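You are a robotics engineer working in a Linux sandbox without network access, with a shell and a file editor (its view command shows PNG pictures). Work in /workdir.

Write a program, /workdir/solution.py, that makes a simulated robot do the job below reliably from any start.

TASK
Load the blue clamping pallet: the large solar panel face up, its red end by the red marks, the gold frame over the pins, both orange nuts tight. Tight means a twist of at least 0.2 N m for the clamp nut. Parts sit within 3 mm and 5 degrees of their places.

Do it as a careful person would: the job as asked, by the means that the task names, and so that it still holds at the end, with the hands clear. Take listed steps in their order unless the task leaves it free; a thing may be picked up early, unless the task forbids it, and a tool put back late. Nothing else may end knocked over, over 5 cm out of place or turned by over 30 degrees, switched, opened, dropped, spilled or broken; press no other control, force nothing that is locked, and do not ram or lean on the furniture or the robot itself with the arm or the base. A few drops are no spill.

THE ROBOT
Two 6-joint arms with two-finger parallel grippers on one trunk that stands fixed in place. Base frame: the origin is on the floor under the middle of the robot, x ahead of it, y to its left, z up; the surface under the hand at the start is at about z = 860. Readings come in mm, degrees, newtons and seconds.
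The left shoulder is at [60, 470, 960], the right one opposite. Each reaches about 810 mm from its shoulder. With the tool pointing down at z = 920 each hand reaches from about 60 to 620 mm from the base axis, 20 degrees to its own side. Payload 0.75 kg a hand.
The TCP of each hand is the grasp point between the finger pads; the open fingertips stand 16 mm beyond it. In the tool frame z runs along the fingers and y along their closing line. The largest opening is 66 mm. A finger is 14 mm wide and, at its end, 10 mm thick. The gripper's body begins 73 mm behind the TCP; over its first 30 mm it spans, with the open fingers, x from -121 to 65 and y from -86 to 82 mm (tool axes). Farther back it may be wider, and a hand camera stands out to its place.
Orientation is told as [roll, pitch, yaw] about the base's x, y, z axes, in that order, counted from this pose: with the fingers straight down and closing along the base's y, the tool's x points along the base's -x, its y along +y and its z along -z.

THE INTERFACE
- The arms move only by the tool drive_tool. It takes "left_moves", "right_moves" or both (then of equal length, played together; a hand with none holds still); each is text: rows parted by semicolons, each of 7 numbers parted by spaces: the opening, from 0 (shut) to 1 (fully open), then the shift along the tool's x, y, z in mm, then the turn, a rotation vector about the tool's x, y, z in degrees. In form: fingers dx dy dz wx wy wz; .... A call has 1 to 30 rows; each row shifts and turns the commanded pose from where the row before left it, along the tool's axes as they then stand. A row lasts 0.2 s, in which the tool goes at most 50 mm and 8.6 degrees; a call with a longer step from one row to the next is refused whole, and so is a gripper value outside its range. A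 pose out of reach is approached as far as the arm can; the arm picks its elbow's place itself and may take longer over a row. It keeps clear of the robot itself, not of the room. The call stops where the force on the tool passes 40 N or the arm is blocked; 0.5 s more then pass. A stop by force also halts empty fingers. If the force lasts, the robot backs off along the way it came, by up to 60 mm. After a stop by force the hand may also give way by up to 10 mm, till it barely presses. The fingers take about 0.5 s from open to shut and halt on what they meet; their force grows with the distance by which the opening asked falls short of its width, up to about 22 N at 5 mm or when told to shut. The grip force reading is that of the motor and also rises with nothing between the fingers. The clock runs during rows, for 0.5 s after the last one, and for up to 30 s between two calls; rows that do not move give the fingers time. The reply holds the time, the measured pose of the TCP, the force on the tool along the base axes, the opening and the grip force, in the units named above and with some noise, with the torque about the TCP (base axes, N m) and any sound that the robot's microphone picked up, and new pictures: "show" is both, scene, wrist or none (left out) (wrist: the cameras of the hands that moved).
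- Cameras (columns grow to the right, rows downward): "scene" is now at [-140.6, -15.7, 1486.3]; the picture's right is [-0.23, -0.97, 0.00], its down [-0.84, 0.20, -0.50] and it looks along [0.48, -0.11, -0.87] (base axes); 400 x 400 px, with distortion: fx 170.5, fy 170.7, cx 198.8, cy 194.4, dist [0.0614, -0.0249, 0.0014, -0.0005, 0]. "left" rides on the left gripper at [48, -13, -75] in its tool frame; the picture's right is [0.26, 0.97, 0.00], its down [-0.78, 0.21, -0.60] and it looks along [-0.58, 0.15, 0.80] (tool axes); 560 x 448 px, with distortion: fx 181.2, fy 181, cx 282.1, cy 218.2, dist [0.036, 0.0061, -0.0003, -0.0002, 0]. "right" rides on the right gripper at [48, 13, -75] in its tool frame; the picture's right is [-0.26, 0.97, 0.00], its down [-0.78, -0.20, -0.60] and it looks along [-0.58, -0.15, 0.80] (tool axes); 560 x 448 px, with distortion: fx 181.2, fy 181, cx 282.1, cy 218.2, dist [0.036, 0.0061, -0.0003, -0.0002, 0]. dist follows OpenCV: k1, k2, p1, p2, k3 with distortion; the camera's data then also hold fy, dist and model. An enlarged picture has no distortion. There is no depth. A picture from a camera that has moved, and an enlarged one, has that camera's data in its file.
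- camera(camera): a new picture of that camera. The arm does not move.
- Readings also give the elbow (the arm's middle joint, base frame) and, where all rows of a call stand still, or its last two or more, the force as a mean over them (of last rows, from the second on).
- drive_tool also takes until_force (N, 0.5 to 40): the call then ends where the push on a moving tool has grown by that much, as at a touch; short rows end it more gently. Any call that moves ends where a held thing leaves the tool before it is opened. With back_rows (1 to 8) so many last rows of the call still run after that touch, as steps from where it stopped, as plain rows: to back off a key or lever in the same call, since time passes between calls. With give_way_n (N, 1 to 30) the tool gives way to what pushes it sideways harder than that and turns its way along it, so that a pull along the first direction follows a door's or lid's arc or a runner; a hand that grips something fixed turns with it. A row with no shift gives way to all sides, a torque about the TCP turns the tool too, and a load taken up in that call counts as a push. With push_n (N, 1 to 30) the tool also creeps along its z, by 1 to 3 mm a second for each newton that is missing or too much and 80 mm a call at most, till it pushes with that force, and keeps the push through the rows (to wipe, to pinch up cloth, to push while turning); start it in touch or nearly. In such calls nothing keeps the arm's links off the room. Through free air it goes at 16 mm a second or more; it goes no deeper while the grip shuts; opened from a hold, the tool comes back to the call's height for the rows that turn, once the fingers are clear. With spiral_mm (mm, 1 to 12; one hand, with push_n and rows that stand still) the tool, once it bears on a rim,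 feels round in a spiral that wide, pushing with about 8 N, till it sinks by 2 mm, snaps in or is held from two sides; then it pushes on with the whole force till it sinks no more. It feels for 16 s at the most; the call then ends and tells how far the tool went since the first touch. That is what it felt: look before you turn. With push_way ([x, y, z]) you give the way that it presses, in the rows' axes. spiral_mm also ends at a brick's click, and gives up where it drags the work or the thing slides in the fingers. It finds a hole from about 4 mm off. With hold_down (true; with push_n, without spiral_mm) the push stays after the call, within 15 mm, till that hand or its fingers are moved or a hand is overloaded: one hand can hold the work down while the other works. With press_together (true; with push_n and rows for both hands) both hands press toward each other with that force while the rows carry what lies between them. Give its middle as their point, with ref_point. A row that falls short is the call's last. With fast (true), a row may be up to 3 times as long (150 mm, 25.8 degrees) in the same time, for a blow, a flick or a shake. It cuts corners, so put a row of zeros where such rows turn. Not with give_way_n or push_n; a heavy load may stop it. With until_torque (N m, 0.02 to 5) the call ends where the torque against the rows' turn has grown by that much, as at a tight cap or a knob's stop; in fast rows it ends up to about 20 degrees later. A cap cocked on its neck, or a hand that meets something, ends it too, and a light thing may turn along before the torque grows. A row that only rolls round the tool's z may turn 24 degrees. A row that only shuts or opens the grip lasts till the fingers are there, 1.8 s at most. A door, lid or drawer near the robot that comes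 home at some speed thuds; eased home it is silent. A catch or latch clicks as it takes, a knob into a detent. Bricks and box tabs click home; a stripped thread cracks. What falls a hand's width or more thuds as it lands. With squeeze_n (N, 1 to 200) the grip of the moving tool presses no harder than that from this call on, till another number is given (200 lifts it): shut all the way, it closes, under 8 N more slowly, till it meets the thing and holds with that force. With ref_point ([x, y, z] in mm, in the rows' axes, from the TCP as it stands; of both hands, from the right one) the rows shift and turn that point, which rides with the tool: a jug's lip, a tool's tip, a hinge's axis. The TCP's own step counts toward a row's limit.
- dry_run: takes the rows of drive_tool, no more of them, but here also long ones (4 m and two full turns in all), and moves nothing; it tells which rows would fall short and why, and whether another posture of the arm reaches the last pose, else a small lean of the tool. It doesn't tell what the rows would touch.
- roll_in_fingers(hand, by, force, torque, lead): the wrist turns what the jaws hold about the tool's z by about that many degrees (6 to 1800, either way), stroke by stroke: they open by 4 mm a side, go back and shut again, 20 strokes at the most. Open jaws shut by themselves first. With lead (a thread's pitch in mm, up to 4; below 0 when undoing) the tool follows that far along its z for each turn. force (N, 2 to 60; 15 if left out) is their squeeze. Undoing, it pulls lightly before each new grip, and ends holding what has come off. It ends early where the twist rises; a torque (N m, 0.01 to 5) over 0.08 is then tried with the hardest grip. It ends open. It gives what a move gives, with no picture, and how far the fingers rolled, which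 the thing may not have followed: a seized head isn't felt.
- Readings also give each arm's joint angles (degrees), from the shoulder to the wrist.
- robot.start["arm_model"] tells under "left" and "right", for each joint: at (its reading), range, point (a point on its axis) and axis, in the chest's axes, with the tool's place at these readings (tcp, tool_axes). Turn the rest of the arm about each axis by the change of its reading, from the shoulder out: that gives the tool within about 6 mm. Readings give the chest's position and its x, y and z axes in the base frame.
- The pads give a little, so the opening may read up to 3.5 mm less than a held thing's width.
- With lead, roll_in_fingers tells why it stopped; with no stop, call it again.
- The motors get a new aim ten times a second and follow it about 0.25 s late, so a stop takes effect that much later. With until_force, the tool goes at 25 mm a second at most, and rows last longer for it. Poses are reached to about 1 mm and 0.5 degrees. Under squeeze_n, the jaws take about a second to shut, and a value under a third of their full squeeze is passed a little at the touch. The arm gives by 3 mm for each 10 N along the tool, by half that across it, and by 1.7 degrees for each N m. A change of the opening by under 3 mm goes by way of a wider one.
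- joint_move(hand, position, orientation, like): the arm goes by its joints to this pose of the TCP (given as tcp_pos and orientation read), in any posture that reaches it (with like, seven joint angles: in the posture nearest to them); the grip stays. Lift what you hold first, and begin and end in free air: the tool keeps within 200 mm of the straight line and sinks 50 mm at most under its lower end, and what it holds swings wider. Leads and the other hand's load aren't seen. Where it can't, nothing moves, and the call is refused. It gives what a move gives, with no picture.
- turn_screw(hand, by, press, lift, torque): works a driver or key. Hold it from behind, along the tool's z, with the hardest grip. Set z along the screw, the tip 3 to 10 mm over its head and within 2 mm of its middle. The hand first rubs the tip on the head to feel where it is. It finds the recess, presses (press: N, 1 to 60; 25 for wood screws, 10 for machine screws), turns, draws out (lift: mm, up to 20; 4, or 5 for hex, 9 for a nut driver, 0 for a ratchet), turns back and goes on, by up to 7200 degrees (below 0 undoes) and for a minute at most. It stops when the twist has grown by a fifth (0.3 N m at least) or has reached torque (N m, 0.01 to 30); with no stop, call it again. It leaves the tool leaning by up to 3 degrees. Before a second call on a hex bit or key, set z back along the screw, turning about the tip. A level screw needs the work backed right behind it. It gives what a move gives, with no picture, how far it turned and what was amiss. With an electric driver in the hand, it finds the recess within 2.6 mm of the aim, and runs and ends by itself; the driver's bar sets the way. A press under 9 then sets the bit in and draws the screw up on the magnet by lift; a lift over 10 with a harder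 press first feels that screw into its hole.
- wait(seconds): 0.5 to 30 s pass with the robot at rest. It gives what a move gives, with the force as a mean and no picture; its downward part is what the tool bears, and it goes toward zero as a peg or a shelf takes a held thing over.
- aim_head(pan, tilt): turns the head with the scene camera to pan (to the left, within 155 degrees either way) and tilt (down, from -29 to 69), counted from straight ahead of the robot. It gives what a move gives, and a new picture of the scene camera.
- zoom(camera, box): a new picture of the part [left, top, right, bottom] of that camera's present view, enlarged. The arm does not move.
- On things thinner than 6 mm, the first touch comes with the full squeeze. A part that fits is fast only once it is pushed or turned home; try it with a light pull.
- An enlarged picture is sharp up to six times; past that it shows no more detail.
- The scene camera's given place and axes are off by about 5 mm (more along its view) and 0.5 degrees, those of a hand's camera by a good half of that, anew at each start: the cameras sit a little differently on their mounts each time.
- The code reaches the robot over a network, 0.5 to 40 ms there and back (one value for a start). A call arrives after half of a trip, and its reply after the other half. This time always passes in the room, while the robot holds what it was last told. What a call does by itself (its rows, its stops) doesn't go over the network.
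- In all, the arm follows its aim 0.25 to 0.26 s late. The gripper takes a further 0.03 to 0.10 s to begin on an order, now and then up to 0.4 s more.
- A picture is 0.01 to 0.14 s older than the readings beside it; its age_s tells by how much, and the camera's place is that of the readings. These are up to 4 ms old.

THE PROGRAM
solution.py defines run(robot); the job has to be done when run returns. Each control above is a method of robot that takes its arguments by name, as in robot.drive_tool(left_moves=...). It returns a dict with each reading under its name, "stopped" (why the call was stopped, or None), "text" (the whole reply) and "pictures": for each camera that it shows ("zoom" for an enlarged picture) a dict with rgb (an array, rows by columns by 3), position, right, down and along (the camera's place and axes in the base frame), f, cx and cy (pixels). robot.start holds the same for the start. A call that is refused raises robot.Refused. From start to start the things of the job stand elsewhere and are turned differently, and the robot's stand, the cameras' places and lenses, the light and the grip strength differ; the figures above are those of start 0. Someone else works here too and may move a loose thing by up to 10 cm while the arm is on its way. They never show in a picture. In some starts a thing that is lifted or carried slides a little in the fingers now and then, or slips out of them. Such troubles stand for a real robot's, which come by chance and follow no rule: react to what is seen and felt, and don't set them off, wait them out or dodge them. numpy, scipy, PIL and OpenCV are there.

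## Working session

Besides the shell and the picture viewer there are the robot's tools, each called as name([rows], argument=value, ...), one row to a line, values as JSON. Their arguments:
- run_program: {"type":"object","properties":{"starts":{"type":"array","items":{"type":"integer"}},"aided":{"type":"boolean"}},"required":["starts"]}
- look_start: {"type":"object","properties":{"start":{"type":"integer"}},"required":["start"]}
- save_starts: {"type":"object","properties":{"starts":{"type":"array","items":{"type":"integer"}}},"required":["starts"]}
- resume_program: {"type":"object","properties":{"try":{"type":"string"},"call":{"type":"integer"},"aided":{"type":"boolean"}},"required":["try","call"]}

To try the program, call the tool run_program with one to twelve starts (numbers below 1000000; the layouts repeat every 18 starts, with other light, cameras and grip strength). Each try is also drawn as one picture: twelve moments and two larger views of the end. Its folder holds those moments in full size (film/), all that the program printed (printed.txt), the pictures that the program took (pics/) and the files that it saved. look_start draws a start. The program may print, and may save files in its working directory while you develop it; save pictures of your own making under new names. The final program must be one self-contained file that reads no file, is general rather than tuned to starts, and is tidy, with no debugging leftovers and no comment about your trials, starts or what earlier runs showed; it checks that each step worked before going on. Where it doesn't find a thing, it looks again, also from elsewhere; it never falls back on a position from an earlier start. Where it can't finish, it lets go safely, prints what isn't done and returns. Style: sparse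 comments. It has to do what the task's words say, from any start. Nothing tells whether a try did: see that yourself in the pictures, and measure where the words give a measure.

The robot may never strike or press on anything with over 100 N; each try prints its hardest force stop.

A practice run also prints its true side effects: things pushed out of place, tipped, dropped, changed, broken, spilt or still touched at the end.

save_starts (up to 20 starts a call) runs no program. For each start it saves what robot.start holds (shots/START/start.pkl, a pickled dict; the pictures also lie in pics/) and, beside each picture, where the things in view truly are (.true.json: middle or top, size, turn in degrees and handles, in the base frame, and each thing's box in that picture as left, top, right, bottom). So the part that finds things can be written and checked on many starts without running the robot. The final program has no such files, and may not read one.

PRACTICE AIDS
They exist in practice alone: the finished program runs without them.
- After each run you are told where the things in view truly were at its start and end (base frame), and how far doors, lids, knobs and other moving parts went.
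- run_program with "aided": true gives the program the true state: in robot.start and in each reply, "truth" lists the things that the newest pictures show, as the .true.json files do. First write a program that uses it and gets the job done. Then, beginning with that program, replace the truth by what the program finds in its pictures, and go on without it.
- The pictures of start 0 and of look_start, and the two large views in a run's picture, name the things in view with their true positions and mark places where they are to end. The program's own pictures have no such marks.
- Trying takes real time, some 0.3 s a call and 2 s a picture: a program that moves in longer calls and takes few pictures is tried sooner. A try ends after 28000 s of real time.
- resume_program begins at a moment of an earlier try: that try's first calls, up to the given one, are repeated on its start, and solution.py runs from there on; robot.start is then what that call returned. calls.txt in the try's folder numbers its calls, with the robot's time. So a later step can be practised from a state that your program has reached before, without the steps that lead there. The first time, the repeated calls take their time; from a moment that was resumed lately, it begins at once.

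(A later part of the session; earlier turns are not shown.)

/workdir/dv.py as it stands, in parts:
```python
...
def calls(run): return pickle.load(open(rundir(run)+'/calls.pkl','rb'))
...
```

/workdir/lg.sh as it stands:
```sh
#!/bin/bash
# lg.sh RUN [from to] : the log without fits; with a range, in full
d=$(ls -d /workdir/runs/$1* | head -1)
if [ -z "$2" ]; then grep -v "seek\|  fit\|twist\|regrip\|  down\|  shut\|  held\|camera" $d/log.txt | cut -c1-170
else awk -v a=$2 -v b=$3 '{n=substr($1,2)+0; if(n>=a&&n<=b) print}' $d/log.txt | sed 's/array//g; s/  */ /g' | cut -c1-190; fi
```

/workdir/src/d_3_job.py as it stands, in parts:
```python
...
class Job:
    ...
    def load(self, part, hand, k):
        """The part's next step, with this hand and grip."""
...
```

run_program(starts=[109,112,116,118,120,124], aided=true)

```text
start 109: the program ran to its end; ended at 779 s after 683 calls; force stops 0; side effects: none; picture: runs/058_start109/film.png
truly, at the start (base frame, mm): clamping pallet middle [426.0, 39.0, 878.0], turned -78.0 degrees; large solar panel middle [403.0, -198.0, 872.0], turned 76.0 degrees; clamp frame middle [551.0, 50.0, 864.0], turned 79.0 degrees; clamp nut middle [447.0, 208.0, 867.0], turned -37.0 degrees; clamp nut middle [573.0, 273.0, 867.0], turned -64.0 degrees; ribbed parts board middle [453.0, -185.0, 867.0], turned -116.0 degrees; emergency stop button middle [675.0, -30.0, 939.0], slid to 0.0 (shut 0.0, open 8.0); wiping sponge middle [650.0, -122.0, 871.0]; main switch middle [675.0, 35.0, 923.0], turned to 90.0 degrees (shut 0.0, open 90.0); clamp switch middle [675.0, 145.0, 924.0], turned to 0.0 degrees (shut 0.0, open 90.0); ink pad middle [653.0, -200.0, 865.0], turned -90.0 degrees; reset button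 middle [675.0, 90.0, 917.0], slid to -0.0 (shut 0.0, open 4.0); stopper switch middle [675.0, 200.0, 924.0], turned to 0.0 degrees (shut 0.0, open 90.0)
truly, at the end (base frame, mm): clamping pallet middle [438.0, 68.0, 878.0], turned -135.0 degrees; large solar panel middle [439.0, 68.0, 879.0], turned -135.0 degrees; clamp frame middle [439.0, 68.0, 885.0], turned -135.0 degrees; clamp nut middle [395.0, 25.0, 896.0], turned 121.0 degrees; clamp nut middle [573.0, 273.0, 867.0], turned -64.0 degrees; ribbed parts board middle [453.0, -185.0, 867.0], turned -116.0 degrees; main switch middle [675.0, 35.0, 923.0], turned to 90.0 degrees (shut 0.0, open 90.0); emergency stop button middle [675.0, -30.0, 939.0], slid to 0.0 (shut 0.0, open 8.0); reset button middle [675.0, 90.0, 917.0], slid to -0.0 (shut 0.0, open 4.0); wiping sponge middle [650.0, -122.0, 871.0]; clamp switch middle [675.0, 145.0, 924.0], turned to 0.0 degrees (shut 0.0, open 90.0); stopper switch middle [675.0, 200.0, 924.0], turned to 0.0 degrees (shut 0.0, open 90.0); ink pad middle [653.0, -200.0, 865.0], turned -90.0 degrees; belt switch middle [675.0, 255.0, 924.0], turned to 50.0 degrees (shut 0.0, open 100.0); rubber stamp middle [655.0, -262.0, 890.0], turned -2.0 degrees; antistatic brush middle [792.0, -122.0, 869.0], turned 10.0 degrees
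truly, parts that move: emergency stop button slides from 0 (shut) to 8 (open) mm: 0 at the start, 0 to 0 on the way, 0 at the end; main switch turns from 0 (shut) to 90 (open) degrees: 90 at the start, 90 to 90 on the way, 90 at the end; clamp switch turns from 0 (shut) to 90 (open) degrees: 0 at the start, 0 to 0 on the way, 0 at the end; reset button slides from 0 (shut) to 4 (open) mm: -0 at the start, -0 to -0 on the way, -0 at the end; stopper switch turns from 0 (shut) to 90 (open) degrees: 0 at the start, 0 to 0 on the way, 0 at the end; belt switch turns from 0 (shut) to 100 (open) degrees: 50 at the start, 50 to 50 on the way, 50 at the end; test button slides from 0 (shut) to 4 (open) mm: -0 at the start, -0 to -0 on the way, -0 at the end; supplies cupboard door turns from 0 (shut) to 110 (open) degrees: 0 at the start, 0 to 0 on the way, 0 at the end
6 troubles: #47 panel dropped | #237 left arm was stopped: stopped in row 5 (left hand): the | #262 frame is not where it was | #369 frame dropped || TEST OK

start 112: the program ran to its end; ended at 676 s after 650 calls; force stops 0; side effects: none; picture: runs/058_start112/film.png
truly, at the start (base frame, mm): clamping pallet middle [552.0, -3.0, 878.0], turned -124.0 degrees; large solar panel middle [457.0, -212.0, 871.0], turned -21.0 degrees; clamp frame middle [565.0, 171.0, 864.0], turned 179.0 degrees; clamp nut middle [489.0, 254.0, 867.0], turned 125.0 degrees; clamp nut middle [423.0, 270.0, 867.0], turned -144.0 degrees; ribbed parts board middle [504.0, -215.0, 867.0], turned -88.0 degrees
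truly, at the end (base frame, mm): clamping pallet middle [468.0, 147.0, 878.0], turned -141.0 degrees; large solar panel middle [468.0, 147.0, 879.0], turned -141.0 degrees; clamp frame middle [468.0, 147.0, 885.0], turned -141.0 degrees; clamp nut middle [420.0, 109.0, 896.0], turned 175.0 degrees; clamp nut middle [432.0, 335.0, 867.0], turned -145.0 degrees; clamp switch middle [725.0, 95.0, 924.0], turned to 0.0 degrees (shut 0.0, open 90.0); stopper switch middle [725.0, 150.0, 924.0], turned to 0.0 degrees (shut 0.0, open 90.0); reset button middle [725.0, 40.0, 917.0], slid to -0.0 (shut 0.0, open 4.0); belt switch middle [725.0, 205.0, 924.0], turned to 50.0 degrees (shut 0.0, open 100.0); main switch middle [725.0, -15.0, 923.0], turned to 90.0 degrees (shut 0.0, open 90.0); ribbed parts board middle [502.0, -219.0, 867.0], turned -88.0 degrees; emergency stop button middle [725.0, -80.0, 939.0], slid to 0.0 (shut 0.0, open 8.0); wiping sponge middle [700.0, -172.0, 871.0]
truly, parts that move: emergency stop button slides from 0 (shut) to 8 (open) mm: 0 at the start, 0 to 0 on the way, 0 at the end; main switch turns from 0 (shut) to 90 (open) degrees: 90 at the start, 90 to 90 on the way, 90 at the end; reset button slides from 0 (shut) to 4 (open) mm: -0 at the start, -0 to -0 on the way, -0 at the end; clamp switch turns from 0 (shut) to 90 (open) degrees: 0 at the start, 0 to 0 on the way, 0 at the end; stopper switch turns from 0 (shut) to 90 (open) degrees: 0 at the start, 0 to 0 on the way, 0 at the end; belt switch turns from 0 (shut) to 100 (open) degrees: 50 at the start, 50 to 50 on the way, 50 at the end; test button slides from 0 (shut) to 4 (open) mm: -0 at the start, -0 to -0 on the way, -0 at the end; supplies cupboard door turns from 0 (shut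) to 110 (open) degrees: 0 at the start, 0 to 0 on the way, 0 at the end
3 troubles: #50 panel dropped | #269 frame dropped | #446 nut dropped || TEST OK

start 116: the program ran to its end; ended at 556 s after 522 calls; force stops 0; side effects: none; picture: runs/058_start116/film.png
truly, at the start (base frame, mm): clamping pallet middle [471.0, -78.0, 878.0], turned -103.0 degrees; large solar panel middle [449.0, -280.0, 869.0], turned 99.0 degrees; clamp frame middle [508.0, 84.0, 864.0], turned -9.0 degrees; clamp nut middle [445.0, 210.0, 867.0], turned 85.0 degrees; ribbed parts board middle [512.0, -289.0, 867.0], turned -67.0 degrees; emergency stop button middle [675.0, -130.0, 939.0], slid to 0.0 (shut 0.0, open 8.0); main switch middle [675.0, -65.0, 923.0], turned to 90.0 degrees (shut 0.0, open 90.0); reset button middle [675.0, -10.0, 917.0], slid to -0.0 (shut 0.0, open 4.0); wiping sponge middle [650.0, -222.0, 871.0]
truly, at the end (base frame, mm): clamping pallet middle [443.0, 93.0, 878.0], turned -135.0 degrees; large solar panel middle [442.0, 93.0, 879.0], turned -134.0 degrees; clamp frame middle [443.0, 93.0, 885.0], turned -135.0 degrees; clamp nut middle [400.0, 50.0, 896.0], turned -5.0 degrees; clamp nut middle [551.0, 226.0, 867.0], turned -142.0 degrees; main switch middle [675.0, -65.0, 923.0], turned to 90.0 degrees (shut 0.0, open 90.0); emergency stop button middle [675.0, -130.0, 939.0], slid to 0.0 (shut 0.0, open 8.0); ribbed parts board middle [513.0, -289.0, 867.0], turned -67.0 degrees; wiping sponge middle [650.0, -222.0, 871.0]; rubber stamp middle [655.0, -362.0, 890.0], turned -2.0 degrees; ink pad middle [653.0, -300.0, 865.0], turned -90.0 degrees
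truly, parts that move: emergency stop button slides from 0 (shut) to 8 (open) mm: 0 at the start, 0 to 0 on the way, 0 at the end; main switch turns from 0 (shut) to 90 (open) degrees: 90 at the start, 90 to 90 on the way, 90 at the end; reset button slides from 0 (shut) to 4 (open) mm: -0 at the start, -0 to -0 on the way, -0 at the end; clamp switch turns from 0 (shut) to 90 (open) degrees: 0 at the start, 0 to 0 on the way, 0 at the end; stopper switch turns from 0 (shut) to 90 (open) degrees: 0 at the start, 0 to 0 on the way, 0 at the end; belt switch turns from 0 (shut) to 100 (open) degrees: 50 at the start, 50 to 50 on the way, 50 at the end; supplies cupboard door turns from 0 (shut) to 110 (open) degrees: 0 at the start, 0 to 0 on the way, 0 at the end
4 troubles: #48 panel dropped | #181 left arm was stopped: stopped in row 5 (left hand): the | #227 frame dropped | #339 nut dropped || TEST OK

start 118: the program ran to its end; ended at 609 s after 557 calls; force stops 0; side effects: none; picture: runs/058_start118/film.png
truly, at the start (base frame, mm): clamping pallet middle [418.0, 18.0, 878.0], turned -40.0 degrees; large solar panel middle [527.0, -206.0, 861.0], turned 85.0 degrees; clamp frame middle [449.0, 203.0, 864.0], turned 1.0 degrees; clamp nut middle [400.0, 368.0, 867.0], turned -64.0 degrees; clamp nut middle [335.0, 314.0, 867.0], turned 50.0 degrees; ribbed parts board middle [410.0, -160.0, 867.0], turned -90.0 degrees; belt switch middle [625.0, 255.0, 924.0], turned to 50.0 degrees (shut 0.0, open 100.0); stopper switch middle [625.0, 200.0, 924.0], turned to 0.0 degrees (shut 0.0, open 90.0); clamp switch middle [625.0, 145.0, 924.0], turned to 0.0 degrees (shut 0.0, open 90.0); emergency stop button middle [625.0, -30.0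, 939.0], slid to 0.0 (shut 0.0, open 8.0); reset button middle [625.0, 90.0, 917.0], slid to -0.0 (shut 0.0, open 4.0); wiping sponge middle [600.0, -122.0, 871.0]; main switch middle [625.0, 35.0, 923.0], turned to 90.0 degrees (shut 0.0, open 90.0); ink pad middle [603.0, -200.0, 865.0], turned -90.0 degrees; rubber stamp middle [605.0, -262.0, 890.0], turned -2.0 degrees
truly, at the end (base frame, mm): clamping pallet middle [426.0, 123.0, 878.0], turned 41.0 degrees; large solar panel middle [427.0, 123.0, 879.0], turned 41.0 degrees; clamp frame middle [427.0, 123.0, 885.0], turned 41.0 degrees; clamp nut middle [400.0, 368.0, 867.0], turned -64.0 degrees; clamp nut middle [473.0, 163.0, 896.0], turned 34.0 degrees; clamp switch middle [625.0, 145.0, 924.0], turned to 0.0 degrees (shut 0.0, open 90.0); stopper switch middle [625.0, 200.0, 924.0], turned to 0.0 degrees (shut 0.0, open 90.0); belt switch middle [625.0, 255.0, 924.0], turned to 50.0 degrees (shut 0.0, open 100.0); main switch middle [625.0, 35.0, 923.0], turned to 90.0 degrees (shut 0.0, open 90.0); emergency stop button middle [625.0, -30.0, 939.0], slid to 0.0 (shut 0.0, open 8.0); wiping sponge middle [600.0, -122.0, 871.0]; ribbed parts board middle [410.0, -160.0, 867.0], turned -90.0 degrees; solar panel middle [800.0, 70.0, 861.0], turned -82.0 degrees; test button middle [821.0, 215.0, 905.0], slid to -0.0 (shut 0.0, open 4.0); cracked solar panel middle [800.0, -20.0, 861.0], turned -70.0 degrees; ink pad middle [603.0, -200.0, 865.0], turned -90.0 degrees
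truly, parts that move: belt switch turns from 0 (shut) to 100 (open) degrees: 50 at the start, 50 to 50 on the way, 50 at the end; stopper switch turns from 0 (shut) to 90 (open) degrees: 0 at the start, 0 to 0 on the way, 0 at the end; clamp switch turns from 0 (shut) to 90 (open) degrees: 0 at the start, 0 to 0 on the way, 0 at the end; emergency stop button slides from 0 (shut) to 8 (open) mm: 0 at the start, 0 to 0 on the way, 0 at the end; reset button slides from 0 (shut) to 4 (open) mm: -0 at the start, -0 to -0 on the way, -0 at the end; main switch turns from 0 (shut) to 90 (open) degrees: 90 at the start, 90 to 90 on the way, 90 at the end; test button slides from 0 (shut) to 4 (open) mm: -0 at the start, -0 to -0 on the way, -0 at the end; supplies cupboard door turns from 0 (shut) to 110 (open) degrees: 0 at the start, 0 to 0 on the way, 0 at the end
5 troubles: #77 panel dropped | #167 frame dropped | #201 frame was not felt | #249 fingers did not get down beside the frame || TEST OK

start 120: the program ran to its end; ended at 1139 s after 963 calls; force stops 0; side effects: cp nut1 on the floor; picture: runs/058_start120/film.png
truly, at the start (base frame, mm): clamping pallet middle [407.0, 50.0, 878.0], turned -176.0 degrees; large solar panel middle [281.0, -129.0, 864.0], turned -149.0 degrees; clamp frame middle [417.0, 184.0, 864.0], turned 149.0 degrees; clamp nut middle [294.0, 137.0, 867.0], turned -153.0 degrees; clamp nut middle [305.0, 218.0, 867.0], turned 65.0 degrees; ribbed parts board middle [362.0, -121.0, 867.0], turned -84.0 degrees; emergency stop button middle [575.0, 20.0, 939.0], slid to 0.0 (shut 0.0, open 8.0); wiping sponge middle [550.0, -72.0, 871.0]; main switch middle [575.0, 85.0, 923.0], turned to 90.0 degrees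 (shut 0.0, open 90.0); clamp switch middle [575.0, 195.0, 924.0], turned to 0.0 degrees (shut 0.0, open 90.0); ink pad middle [553.0, -150.0, 865.0], turned -90.0 degrees; stopper switch middle [575.0, 250.0, 924.0], turned to 0.0 degrees (shut 0.0, open 90.0); reset button middle [575.0, 140.0, 917.0], slid to -0.0 (shut 0.0, open 4.0); rubber stamp middle [555.0, -212.0, 890.0], turned -2.0 degrees; belt switch middle [575.0, 305.0, 924.0], turned to 50.0 degrees (shut 0.0, open 100.0)
truly, at the end (base frame, mm): clamping pallet middle [392.0, 252.0, 878.0], turned -95.0 degrees; large solar panel middle [392.0, 252.0, 879.0], turned -95.0 degrees; clamp frame middle [392.0, 251.0, 885.0], turned -95.0 degrees; clamp nut middle [318.0, 70.0, 867.0], turned -154.0 degrees; clamp nut middle [2043.0, 2006.0, 13.0], turned -133.0 degrees; belt switch middle [575.0, 305.0, 924.0], turned to 50.0 degrees (shut 0.0, open 100.0); stopper switch middle [575.0, 250.0, 924.0], turned to 0.0 degrees (shut 0.0, open 90.0); ribbed parts board middle [362.0, -118.0, 867.0], turned -83.0 degrees; rubber stamp middle [555.0, -212.0, 890.0], turned -2.0 degrees; clamp switch middle [575.0, 195.0, 924.0], turned to 0.0 degrees (shut 0.0, open 90.0); ink pad middle [553.0, -150.0, 865.0], turned -90.0 degrees; reset button middle [575.0, 140.0, 917.0], slid to -0.0 (shut 0.0, open 4.0)
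truly, parts that move: emergency stop button slides from 0 (shut) to 8 (open) mm: 0 at the start, 0 to 0 on the way, 0 at the end; main switch turns from 0 (shut) to 90 (open) degrees: 90 at the start, 90 to 90 on the way, 90 at the end; clamp switch turns from 0 (shut) to 90 (open) degrees: 0 at the start, 0 to 0 on the way, 0 at the end; stopper switch turns from 0 (shut) to 90 (open) degrees: 0 at the start, 0 to 0 on the way, 0 at the end; reset button slides from 0 (shut) to 4 (open) mm: -0 at the start, -0 to -0 on the way, -0 at the end; belt switch turns from 0 (shut) to 100 (open) degrees: 50 at the start, 50 to 50 on the way, 50 at the end; test button slides from 0 (shut) to 4 (open) mm: -0 at the start, -0 to -0 on the way, -0 at the end; supplies cupboard door turns from 0 (shut) to 110 (open) degrees: 0 at the start, 0 to 0 on the way, 0 at the end
25 troubles: #46 panel dropped | #178 frame dropped | #229 frame is not held | #281 frame is not where it was || Not done: nut, nut. Last trouble: the nut is not where it was.

start 124: the program ran to its end; ended at 966 s after 831 calls; force stops 0; side effects: none; picture: runs/058_start124/film.png
truly, at the start (base frame, mm): clamping pallet middle [376.0, 121.0, 878.0], turned -148.0 degrees; large solar panel middle [400.0, -38.0, 869.0], turned -92.0 degrees; clamp frame middle [351.0, 278.0, 864.0], turned 160.0 degrees; clamp nut middle [372.0, 414.0, 867.0], turned 83.0 degrees; clamp nut middle [475.0, 316.0, 867.0], turned -120.0 degrees; rubber stamp middle [555.0, -212.0, 890.0], turned -2.0 degrees; ink pad middle [553.0, -150.0, 865.0], turned -90.0 degrees; belt switch middle [575.0, 305.0, 924.0], turned to 50.0 degrees (shut 0.0, open 100.0); stopper switch middle [575.0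, 250.0, 924.0], turned to 0.0 degrees (shut 0.0, open 90.0); ribbed parts board middle [363.0, -96.0, 867.0], turned -59.0 degrees; clamp switch middle [575.0, 195.0, 924.0], turned to 0.0 degrees (shut 0.0, open 90.0); reset button middle [575.0, 140.0, 917.0], slid to -0.0 (shut 0.0, open 4.0); pass bin middle [680.0, -165.0, 877.0], turned -90.0 degrees
truly, at the end (base frame, mm): clamping pallet middle [340.0, 35.0, 878.0], turned 105.0 degrees; large solar panel middle [340.0, 35.0, 879.0], turned 105.0 degrees; clamp frame middle [340.0, 35.0, 885.0], turned 105.0 degrees; clamp nut middle [372.0, 414.0, 867.0], turned 83.0 degrees; clamp nut middle [325.0, 94.0, 896.0], turned 86.0 degrees; ribbed parts board middle [330.0, -121.0, 867.0], turned -36.0 degrees; main switch middle [575.0, 85.0, 923.0], turned to 90.0 degrees (shut 0.0, open 90.0); reset button middle [575.0, 140.0, 917.0], slid to -0.0 (shut 0.0, open 4.0); emergency stop button middle [575.0, 20.0, 939.0], slid to 0.0 (shut 0.0, open 8.0); clamp switch middle [575.0, 195.0, 924.0], turned to 0.0 degrees (shut 0.0, open 90.0); wiping sponge middle [550.0, -72.0, 871.0]; stopper switch middle [575.0, 250.0, 924.0], turned to 0.0 degrees (shut 0.0, open 90.0); belt switch middle [575.0, 305.0, 924.0], turned to 50.0 degrees (shut 0.0, open 100.0); ink pad middle [553.0, -150.0, 865.0], turned -90.0 degrees; rubber stamp middle [555.0, -212.0, 890.0], turned -2.0 degrees; antistatic brush middle [692.0, -72.0, 869.0], turned 10.0 degrees
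truly, parts that move: belt switch turns from 0 (shut) to 100 (open) degrees: 50 at the start, 50 to 50 on the way, 50 at the end; stopper switch turns from 0 (shut) to 90 (open) degrees: 0 at the start, 0 to 0 on the way, 0 at the end; clamp switch turns from 0 (shut) to 90 (open) degrees: 0 at the start, 0 to 0 on the way, 0 at the end; reset button slides from 0 (shut) to 4 (open) mm: -0 at the start, -0 to -0 on the way, -0 at the end; emergency stop button slides from 0 (shut) to 8 (open) mm: 0 at the start, 0 to 0 on the way, 0 at the end; main switch turns from 0 (shut) to 90 (open) degrees: 90 at the start, 90 to 90 on the way, 90 at the end; test button slides from 0 (shut) to 4 (open) mm: -0 at the start, -0 to -0 on the way, -0 at the end; supplies cupboard door turns from 0 (shut) to 110 (open) degrees: 0 at the start, 0 to 0 on the way, 0 at the end
9 troubles: #29 panel is not where it was | #84 panel dropped | #190 frame dropped | #493 nut dropped || TEST OK
```

```bash
cd /workdir && for s in 124 120 118; do echo == $s; ./lg.sh 058_start$s | grep -v "off \|USE\|slide\|run \|nut at\|stands" | cut -c1-140 | head -48; done
```

```text
== 124
#10 front 241.0
#10   FLIP frame
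#27 TAKE panel left 197 [  0.     0.     2.39   0.   -20.     0.  ]
#29 TROUBLE the panel is not where it was
#37   FLIP frame
#48 TAKE panel left 137 [ -8.     0.     2.39   0.   -20.     0.  ]
#82 DROP panel [47.51 20.36 -8.89]
#84 TROUBLE the panel dropped
#92   FLIP frame
#105 HUNT panel True [ 367.2    33.13    6.82 -160.33    5.99   -9.77]
#117 TAKE panel left 302 [16.    0.    1.22  0.   10.    0.  ]
#165   SEATED panel [-0.22  0.4   0.63  0.32  0.77  0.05]
#165 TAKE frame left 19 [  0.    0.    1.5   0.    0.  180. ]
#188 DROP frame [ 17.64 -17.07   4.38]
#190 TROUBLE the frame dropped
#211 HUNT frame True [348.69 142.26   0.17  32.31  -0.     0.05]
#213   FLIP frame
#214 PLAN frame [1076.89     inf     inf]
#214 SLIDE frame left 0 [ 350.03  142.45 -147.76] [ 5.97 91.4   0.  ]
#259   FLIP frame
#260 PLAN frame [1075.85     inf     inf]
#260 SLIDE frame left 0 [ 350.8   244.64 -168.84] [-4.8 69.2  0. ]
#300   FLIP frame
#301 PLAN frame [1072.89     inf     inf]
#301 SLIDE frame left 0 [344.15 314.1  177.71] [  11.85 -160.26    0.  ]
#366 PLAN frame [1086.55     inf     inf]
#366 SLIDE frame left 0 [ 350.09  145.13 -145.82] [ 5.91 98.71  0.  ]
#410   FLIP frame
#416 TAKE frame left 13 [0.  0.  1.5 0.  0.  0. ]
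#465   SEATED frame [ 0.09  0.36  1.05 -1.32  0.07  0.04]
#465 TAKE nut left 3 [ 0.  0.  5.  0.  0. 30.]
#491 DROP nut [-12.83 -21.06   8.28]
#493 TROUBLE the nut dropped
#514 HUNT nut True [296.95  57.13  -0.01 177.5    0.01  -0.  ]
#518 TAKE nut left 15 [  0.   0.   5.   0.   0. 150.]
#574 TROUBLE the nut is not held
#585 TAKE nut left 33 [  0.   0.   5.   0.   0. -30.]
#613 TROUBLE the nut is not held
#624 TAKE nut left 12 [  0.   0.   5.   0.   0. 120.]
#652 TROUBLE the pallet is not where it was
#663 TAKE nut left 9 [ 0.  0.  5.  0.  0. 90.]
#689 TROUBLE the nut is not held
#700 TAKE nut left 9 [ 0.  0.  5.  0.  0. 90.]
#733 TROUBLE the nut is not held
#744 TAKE nut left 9 [ 0.  0.  5.  0.  0. 90.]
TEST OK
== 120
#10 front 235.0
#20 TAKE panel right 232 [  0.     0.     3.5   46.59  -0.   173.87]
#44 DROP panel [14.37 50.66 29.68]
#46 TROUBLE the panel dropped
#67 HUNT panel True [ 404.63   -4.54    1.57 -151.05    0.46   -5.02]
#71 TAKE panel right 352 [ 16.     0.     3.5   46.59  -0.   173.87]
#141   SEATED panel [-0.87 -0.58  0.76  0.08 -0.01 -0.06]
#148 TAKE frame left 19 [  0.    0.    1.5   0.    0.  180. ]
#176 DROP frame [46.79 33.04 22.06]
#178 TROUBLE the frame dropped
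#199 HUNT frame True [ 367.88   -1.12   -0.06 -164.97   -0.07   -0.02]
#207 PLAN frame [2238.92  121.88]
#207 SHIFT frame left 11 [ 368.91   13.38 -159.8 ] [400.  214.9 -99.8]
#211 TAKE frame left 11 [-55.     0.     5.61  55.62  -0.   171.19]
#229 TROUBLE the frame is not held
#230 stopped left stopped in row 1 (left hand): the held thing left the tool; the commanded pose is now the measured one [406.46  18.78 951.
#244 PLAN frame [1208.8      inf   35.21]
#244 SHIFT pallet left 10 [ 412.96   47.16 -176.68] [420.   204.9  -86.68]
#248 TAKE pallet left 10 [35.  0. 12.  0.  0.  0.]
#275 PLAN frame [1205.94   24.68]
#275 SHIFT frame right 12 [ 388.28   19.88 -164.33] [ 340.     24.9  -164.33]
#279 TAKE frame right 12 [ 0.    0.    2.72  0.   10.    0.  ]
#281 TROUBLE the frame is not where it was
#295   FLIP frame
#296 TAKE frame left 15 [  0.     0.     3.89   0.   -20.     0.  ]
#361 TROUBLE the frame does not go into its place
#361 LAY [ 340.    354.9     1.3  -126.45    0.     -0.  ]
#381   FLIP frame
#387 TAKE frame left 13 [0.  0.  1.5 0.  0.  0. ]
#420 stopped left stopped in row 1 (left hand): the held thing left the tool; the commanded pose is now the measured one [424.86 206.54 903.
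#420 TROUBLE the left arm was stopped: stopped in row 1 (left hand): the held thing left the tool; the commanded pose is now the measured on
#434 TAKE frame left 19 [  0.    0.    1.5   0.    0.  180. ]
#456 TROUBLE the frame is not held
#457 stopped left stopped in row 2 (left hand): the held thing left the tool; the commanded pose is now the measured one [399.26 205.33 926.
#470 TAKE frame left 19 [  0.    0.    1.5   0.    0.  180. ]
#494 stopped left stopped in row 1 (left hand): the held thing left the tool; the commanded pose is now the measured one [397.97 208.75 935.
#494 TROUBLE the left arm was stopped: stopped in row 1 (left hand): the held thing left the tool; the commanded pose is now the measured on
#507   FLIP frame
#508 PLAN frame [inf inf inf]
#508 SLIDE frame left 0 [346.45 199.9  -86.81] [  3.55 194.99   0.  ]
#583   FLIP frame
#584 TAKE frame left 13 [0.  0.  1.5 0.  0.  0. ]
#634   SEATED frame [-0.6  -0.05  0.76  1.12  0.06  0.07]
#634 TAKE nut left 6 [ 0.  0.  5.  0.  0. 60.]
#655 DROP nut [-0.48  3.07 -8.53]
#657 TROUBLE the nut dropped
#678 HUNT nut True [295.95 130.3   -0.01 177.5    0.01   0.  ]
#681 PLAN nut [1106.85   58.48]
== 118
#10 front 284.0
#20 PLAN panel [ 159.31 1585.85]
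#20 SHIFT pallet left 1 [414.52  30.21 -39.26] [379.    -7.3    5.74]
#27 TAKE pallet left 1 [-35.     0.    13.22   0.   -10.     0.  ]
#55 TAKE panel right 127 [-8.  0.  0.  0.  0.  0.]
#75 DROP panel [-52.96 -54.32 -20.17]
#77 TROUBLE the panel dropped
#98 HUNT panel False [344.31 -41.57  53.92 -11.9    0.65   0.25]
#100 HUNT panel True [344.34 -41.39   5.56  -5.03   0.57  -9.12]
#104 TAKE panel right 72 [-16.     0.     1.22   0.   -10.     0.  ]
#140   SEATED panel [ 0.35  0.55  0.99  0.19  0.27 -0.07]
#144 TAKE frame left 13 [0.  0.  1.5 0.  0.  0. ]
#165 DROP frame [15.52 50.3   3.46]
#167 TROUBLE the frame dropped
#188 HUNT frame True [393.24  48.64   0.07   8.63  -0.02   0.04]
#191 PLAN frame [inf inf inf]
#191 SLIDE frame left 0 [388.75  49.03   7.77] [10.25 63.67  0.  ]
#201 TROUBLE the frame was not felt
#215 PLAN frame [   inf 159.87]
#215 SHIFT frame left 1 [ 388.66   46.81 -170.21] [ 399.    122.7  -170.21]
#215 TAKE frame left 1 [-55.    0.    1.5   0.    0.    0. ]
#217   FLIP frame
#249 TROUBLE the fingers did not get down beside the frame
#263 PLAN frame [   inf 160.94]
#263 SHIFT frame left 7 [ 388.51   45.85 -169.81] [ 399.    122.7  -169.81]
#263 TAKE frame left 7 [-55.    0.    1.5   0.    0.  180. ]
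#285 LAY [ 399.    122.7     0.   -170.33   -0.     -0.  ]
#301 TAKE frame left 15 [  0.     0.     3.89   0.   -20.     0.  ]
#303   FLIP frame
#344   SEATED frame [-0.2  -0.81  0.83  0.    0.08  0.07]
#344 PLAN nut [  16.65 2587.67]
#344 SHIFT pallet left 1 [375.49 -17.04   9.11] [409.   102.7   39.11]
#344 TAKE pallet left 1 [-35.     0.    13.22   0.   -10.     0.  ]
#371 TAKE nut left 21 [   0.    0.    5.   -0.   -0. -150.]
#395 DROP nut [37.48 28.06 -3.59]
#397 TROUBLE the nut dropped
#418 HUNT nut True [466.18 187.63   0.04 177.5   -0.01  -0.01]
#421 TAKE nut left 6 [ 0.  0.  5.  0.  0. 60.]
TEST OK
```

```bash
cd /workdir && cat > tmp/mv.py <<'EOF'
# mv.py run name : calls at which the thing's true place changes
import pickle,sys,glob,numpy as np
C=pickle.load(open(glob.glob('/workdir/runs/'+sys.argv[1]+'*/calls.pkl')[0],'rb'))
for name in sys.argv[2:]:
    last=None;out=[]
    for i,c in enumerate(C):
        for t in c[2].get('truth',[]):
            if t['name']==name:
                v=np.array(t['centre']+[t['yaw']])
                if last is None or np.abs(v-last).max()>6: out.append('#%d %s t%s'%(i,v.astype(int),t.get('tilt')));last=v
    print(name,' '.join(out))
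EOF
python3 tmp/mv.py 058_start124 "ribbed parts board" "clamping pallet" "clamp frame"; ./lg.sh 058_start124 211 260 | grep -v "seek\|slide" | cut -c1-150; ./lg.sh 058_start124 540 615 | grep -v "seek\|fit" | cut -c1-170
```

```text
ribbed parts board #0 [363 -96 867 -59] t0 #646 [ 330 -119  867  -37] t0
clamping pallet #0 [ 376  121  878 -148] t0 #225 [ 374  129  878 -151] t0 #228 [ 374  138  878 -153] t0 #230 [ 372  146  878 -156] t0 #233 [ 371  156  878 -159] t0 #235 [ 371  163  878 -160] t0 #237 [ 370  170  878 -162] t0 #239 [ 369  177  878 -165] t0 #241 [ 368  185  878 -167] t0 #243 [ 368  192  878 -168] t0 #245 [ 368  200  878 -167] t0 #247 [ 367  207  878 -170] t0 #272 [ 365  216  878 -171] t0 #275 [ 363  224  878 -173] t0 #277 [ 361  232  878 -175] t0 #280 [ 358  242  878 -177] t0 #282 [ 357  249  878 -179] t0 #283 [356 253 878 180] t0 #284 [ 355  258  878 -179] t0 #285 [355 261 878 180] t0 #288 [354 271 878 176] t0 #316 [354 262 878 179] t0 #318 [ 355  254  878 -179] t0 #320 [ 355  247  878 -177] t0 #322 [ 358  240  878 -177] t0 #324 [ 359  233  878 -177] t0 #326 [ 360  224  878 -175] t0 #328 [ 361  216  878 -173] t0 #331 [ 363  207  878 -170] t0 #333 [ 365  199  878 -168] t0 #335 [ 366  192  878 -166] t0 #338 [ 369  182  878 -163] t0 #340 [ 370  175  878 -161] t0 #343 [ 371  165  878 -158] t0 #345 [ 372  158  878 -156] t0 #347 [ 374  151  878 -155] t0 #350 [ 376  141  878 -152] t0 #352 [ 376  134  878 -151] t0 #354 [ 378  126  878 -148] t0 #646 [341  37 878 105] t0
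clamp frame #0 [351 278 864 160] t0 #187 [349 276 913 160] t1 #189 [ 352  125  919 -144] t1 #190 [ 337  151  876 -146] t26 #225 [ 336  160  876 -148] t25 #227 [ 336  167  876 -149] t25 #229 [ 337  176  876 -151] t25 #232 [ 336  187  876 -154] t25 #234 [ 337  195  876 -156] t25 #236 [ 337  203  876 -158] t25 #238 [ 337  211  876 -160] t25 #240 [ 338  221  876 -163] t25 #243 [ 338  232  876 -165] t25 #245 [ 338  240  876 -164] t25 #247 [ 339  248  876 -167] t25 #270 [ 338  255  876 -168] t26 #274 [ 338  264  876 -170] t25 #276 [ 337  272  876 -172] t25 #278 [ 336  279  876 -174] t25 #280 [ 335  286  876 -174] t25 #282 [ 335  294  876 -176] t25 #284 [ 334  303  876 -177] t25 #287 [ 335  313  876 -179] t25 #288 [335 317 876 179] t25 #312 [ 334  317  876 -178] t23 #315 [ 334  308  877 -175] t21 #317 [ 334  300  877 -174] t21 #319 [ 334  292  877 -172] t21 #321 [ 333  284  877 -170] t21 #323 [ 335  277  877 -170] t21 #325 [ 336  269  877 -170] t21 #327 [ 335  259  878 -167] t21 #329 [ 335  251  878 -165] t22 #331 [ 336  244  877 -164] t23 #333 [ 337  235  877 -162] t23 #335 [ 337  227  877 -160] t23 #337 [ 337  219  877 -158] t23 #339 [ 337  211  877 -156] t24 #341 [ 336  202  877 -154] t24 #343 [ 336  195  877 -152] t24 #345 [ 337  186  877 -150] t24 #347 [ 338  179  877 -149] t24 #350 [ 339  167  877 -146] t24 #352 [ 338  159  877 -145] t24 #354 [ 338  150  877 -142] t25 #382 [ 334  157  876 -142] t26 #386 [ 328  164  875 -139] t23 #390 [ 324  173  870 -142] t10 #392 [ 324  181  869 -141] t11 #394 [ 324  189  864 -142] t0 #396 [ 327  197  864 -140] t0 #399 [ 329  207  864 -137] t0 #401 [ 330  215  864 -136] t0 #403 [ 330  222  864 -135] t0 #438 [ 329  228  913 -134] t1 #440 [ 375  128  916 -148] t1 #443 [ 375  128  909 -149] t2 #452 [ 376  127  900 -148] t2 #457 [ 377  129  893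 -148] t2 #459 [ 377  129  886 -148] t2 #646 [340  36 885 105] t1
#211 fit frame 51 165 0.77 [348.69 142.26 0.17 32.31 -0. 0.05] [0.45 0.42 0.99 0.5 0.5 0.26]
#211 HUNT frame True [348.69 142.26 0.17 32.31 -0. 0.05]
#213 fit frame 52 444 0.99 [350.87 143.08 12.83 32.49 -13.57 20.88] [0.18 0.06 0.29 0.48 0.29 0.06]
#213 FLIP frame
#214 fit frame 53 354 0.99 [ 350.03 142.45 13.4 -147.76 -13.61 21.04] [0.17 0.09 0.35 0.6 0.24 0.06]
#214 PLAN frame [1076.89 inf inf]
#214 SLIDE frame left 0 [ 350.03 142.45 -147.76] [ 5.97 91.4 0. ]
#216 fit frame 54 289 1.0 [ 351.84 144.71 10.85 -147.51 -13.51 20.94] [0.12 0.06 0.14 0.5 0.26 0.09]
#254 fit pallet 54 703 0.86 [ 373.24 206.6 0.32 -170.27 -0.75 0.39] [0.78 0.21 0.9 0.35 0.18 0.15]
#254 fit frame 54 186 0.93 [347.66 246.94 0.06 12.64 -0.06 -0.04] [1.05 0.3 0.99 0.5 0.42 0.25]
#254 fit nut 54 144 1.0 [ 379.17 410.16 -0.07 -173.88 0.04 0.04] [0.91 0.65 1. 0.5 0.5 4.63]
#254 fit nut 54 144 1.0 [483.73 313.18 -0.06 177.66 0.04 0.01] [1. 0.63 0.99 0.5 0.49 8. ]
#254 fit board 54 476 0.87 [368.54 -99.17 1.88 -59.43 -1.96 0.01] [0.51 0.52 0.93 0.28 0.26 0.19]
#256 fit pallet 55 371 0.88 [ 379.89 204.61 2.07 -171.8 0.32 -0.85] [0.25 0.26 0.41 0.33 0.19 0.14]
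#257 fit pallet 56 356 0.88 [ 377.84 207.14 1.07 -171.68 0.35 -0.41] [0.17 0.18 0.29 0.28 0.13 0.1 ]
#257 USE left [ 0.05 0.29 -0.22 0.43 -2.9 4.86] [0.33 0.36 0.46 0.13 0.19 0.44] [ 377.2 207.68 0.64 -171.67 0.35 -0.4 ]
#259 fit frame 57 266 0.96 [349.92 246.16 12.18 11.19 -4.85 24.35] [0.17 0.07 0.32 0.65 0.2 0.08]
#259 FLIP frame
#260 fit frame 58 264 0.95 [ 350.8 244.64 13.18 -168.84 -4.96 24.62] [0.13 0.05 0.24 0.51 0.16 0.06]
#260 PLAN frame [1075.85 inf inf]
#260 SLIDE frame left 0 [ 350.8 244.64 -168.84] [-4.8 69.2 0. ]
#541 off [-2.88 2.92 14.12 1.85 0.25 -0.16] [ 8.2 -12.3 0.6]
#550 off [-0.73 -0.23 12.4 0.05 0.13 -0.12] [-2.5 2.4 -0.2]
#556 off [-0.64 -0.03 6.03 -0.11 0.06 0.13] [ 1.6 -2.4 4.2]
#562 off [-0.96 -0.39 -3.92 -0.12 -0.03 -0.04] [-0.7 1.6 3.5]
#570 nut at 61.36 0.01 26.15 [ 387.92 127.34 -0.92 -150.16 -0.74 0.73] ('true', [377.0, 128.0, 878.0], -148.0) (896.0, 139.0)
#574 regrip [-0.08 0.16 -2.04 -0.16 -0.21 0.06]
#574 TROUBLE the nut is not held
#585 USE left [ 0.07 -0.4 0.48 0.34 -2.77 4.86] [0.36 0.22 0.3 0.12 0.15 0.46] [ 382.92 128.17 0.09 -149.87 0.31 -0.22]
#585 TAKE nut left 33 [ 0. 0. 5. 0. 0. -30.]
#597 down [ 0.71 -1.61 1.14 -0.4 -0.22 0.09] [-2.4 4.5 1.5]
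#599 shut 23.5 [ 5.5 -8.5 5.7] [ 1.63 -0.94 2.13 -0.27 -0.23 0.26]
#607 nut at 61.76 -0.91 23.18 [ 389.34 128.24 0.47 -151.06 0.67 0.06] ('true', [379.0, 130.0, 878.0], -149.0) (896.0, 99.0)
#613 regrip [ 0.29 -0.32 -0.61 0.14 -0.21 -0.13]
#613 TROUBLE the nut is not held
```

```bash
cd /workdir && ls && cat build.sh && wc -l src/*.py && ls runs | tail -20
```

```text
__pycache__
ba.py
ba2.py
ba3.py
build.sh
dv.py
ed.py
jl.py
kin.py
lag.py
lay.py
lg.sh
map.py
mont.py
pics
pl.py
refine.py
rf.py
runs
s2.py
s3.py
sa.py
sb.py
sb2.py
sh2.py
shots
show.py
sim.py
solution.py
src
start0
sv.py
sysid.py
t1.py
t2.py
t3.py
tab.py
tb.py
tc.py
tmp
tn.py
tr.py
tt.py
tw.py
tz.py
#!/bin/bash
cd /workdir
case "$1" in
final) cat src/a_geom.py src/b_vision.py src/c_arm.py src/d_*.py | grep -v '# dev$' > solution.py;;
exp) cat src/a_geom.py src/b_vision.py src/c_arm.py src/dev_note.py $(ls src/d_*.py 2>/dev/null) src/exp.py src/z_log.py > solution.py;;
*) cat src/a_geom.py src/b_vision.py src/c_arm.py src/dev_note.py src/d_*.py src/z_log.py > solution.py;;
esac
python3 -m py_compile solution.py
  106 src/a_geom.py
  306 src/b_vision.py
  286 src/c_arm.py
  220 src/d_1_scene.py
  189 src/d_2_plan.py
  575 src/d_3_job.py
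   15 src/dev_note.py
   37 src/exp.py
   28 src/z_log.py
 1762 total
055_start127
056_start142
056_start143
056_start144
056_start145
056_start146
056_start147
056_start148
056_start149
056_start150
056_start151
056_start152
056_start153
057_start145
058_start109
058_start112
058_start116
058_start118
058_start120
058_start124
```

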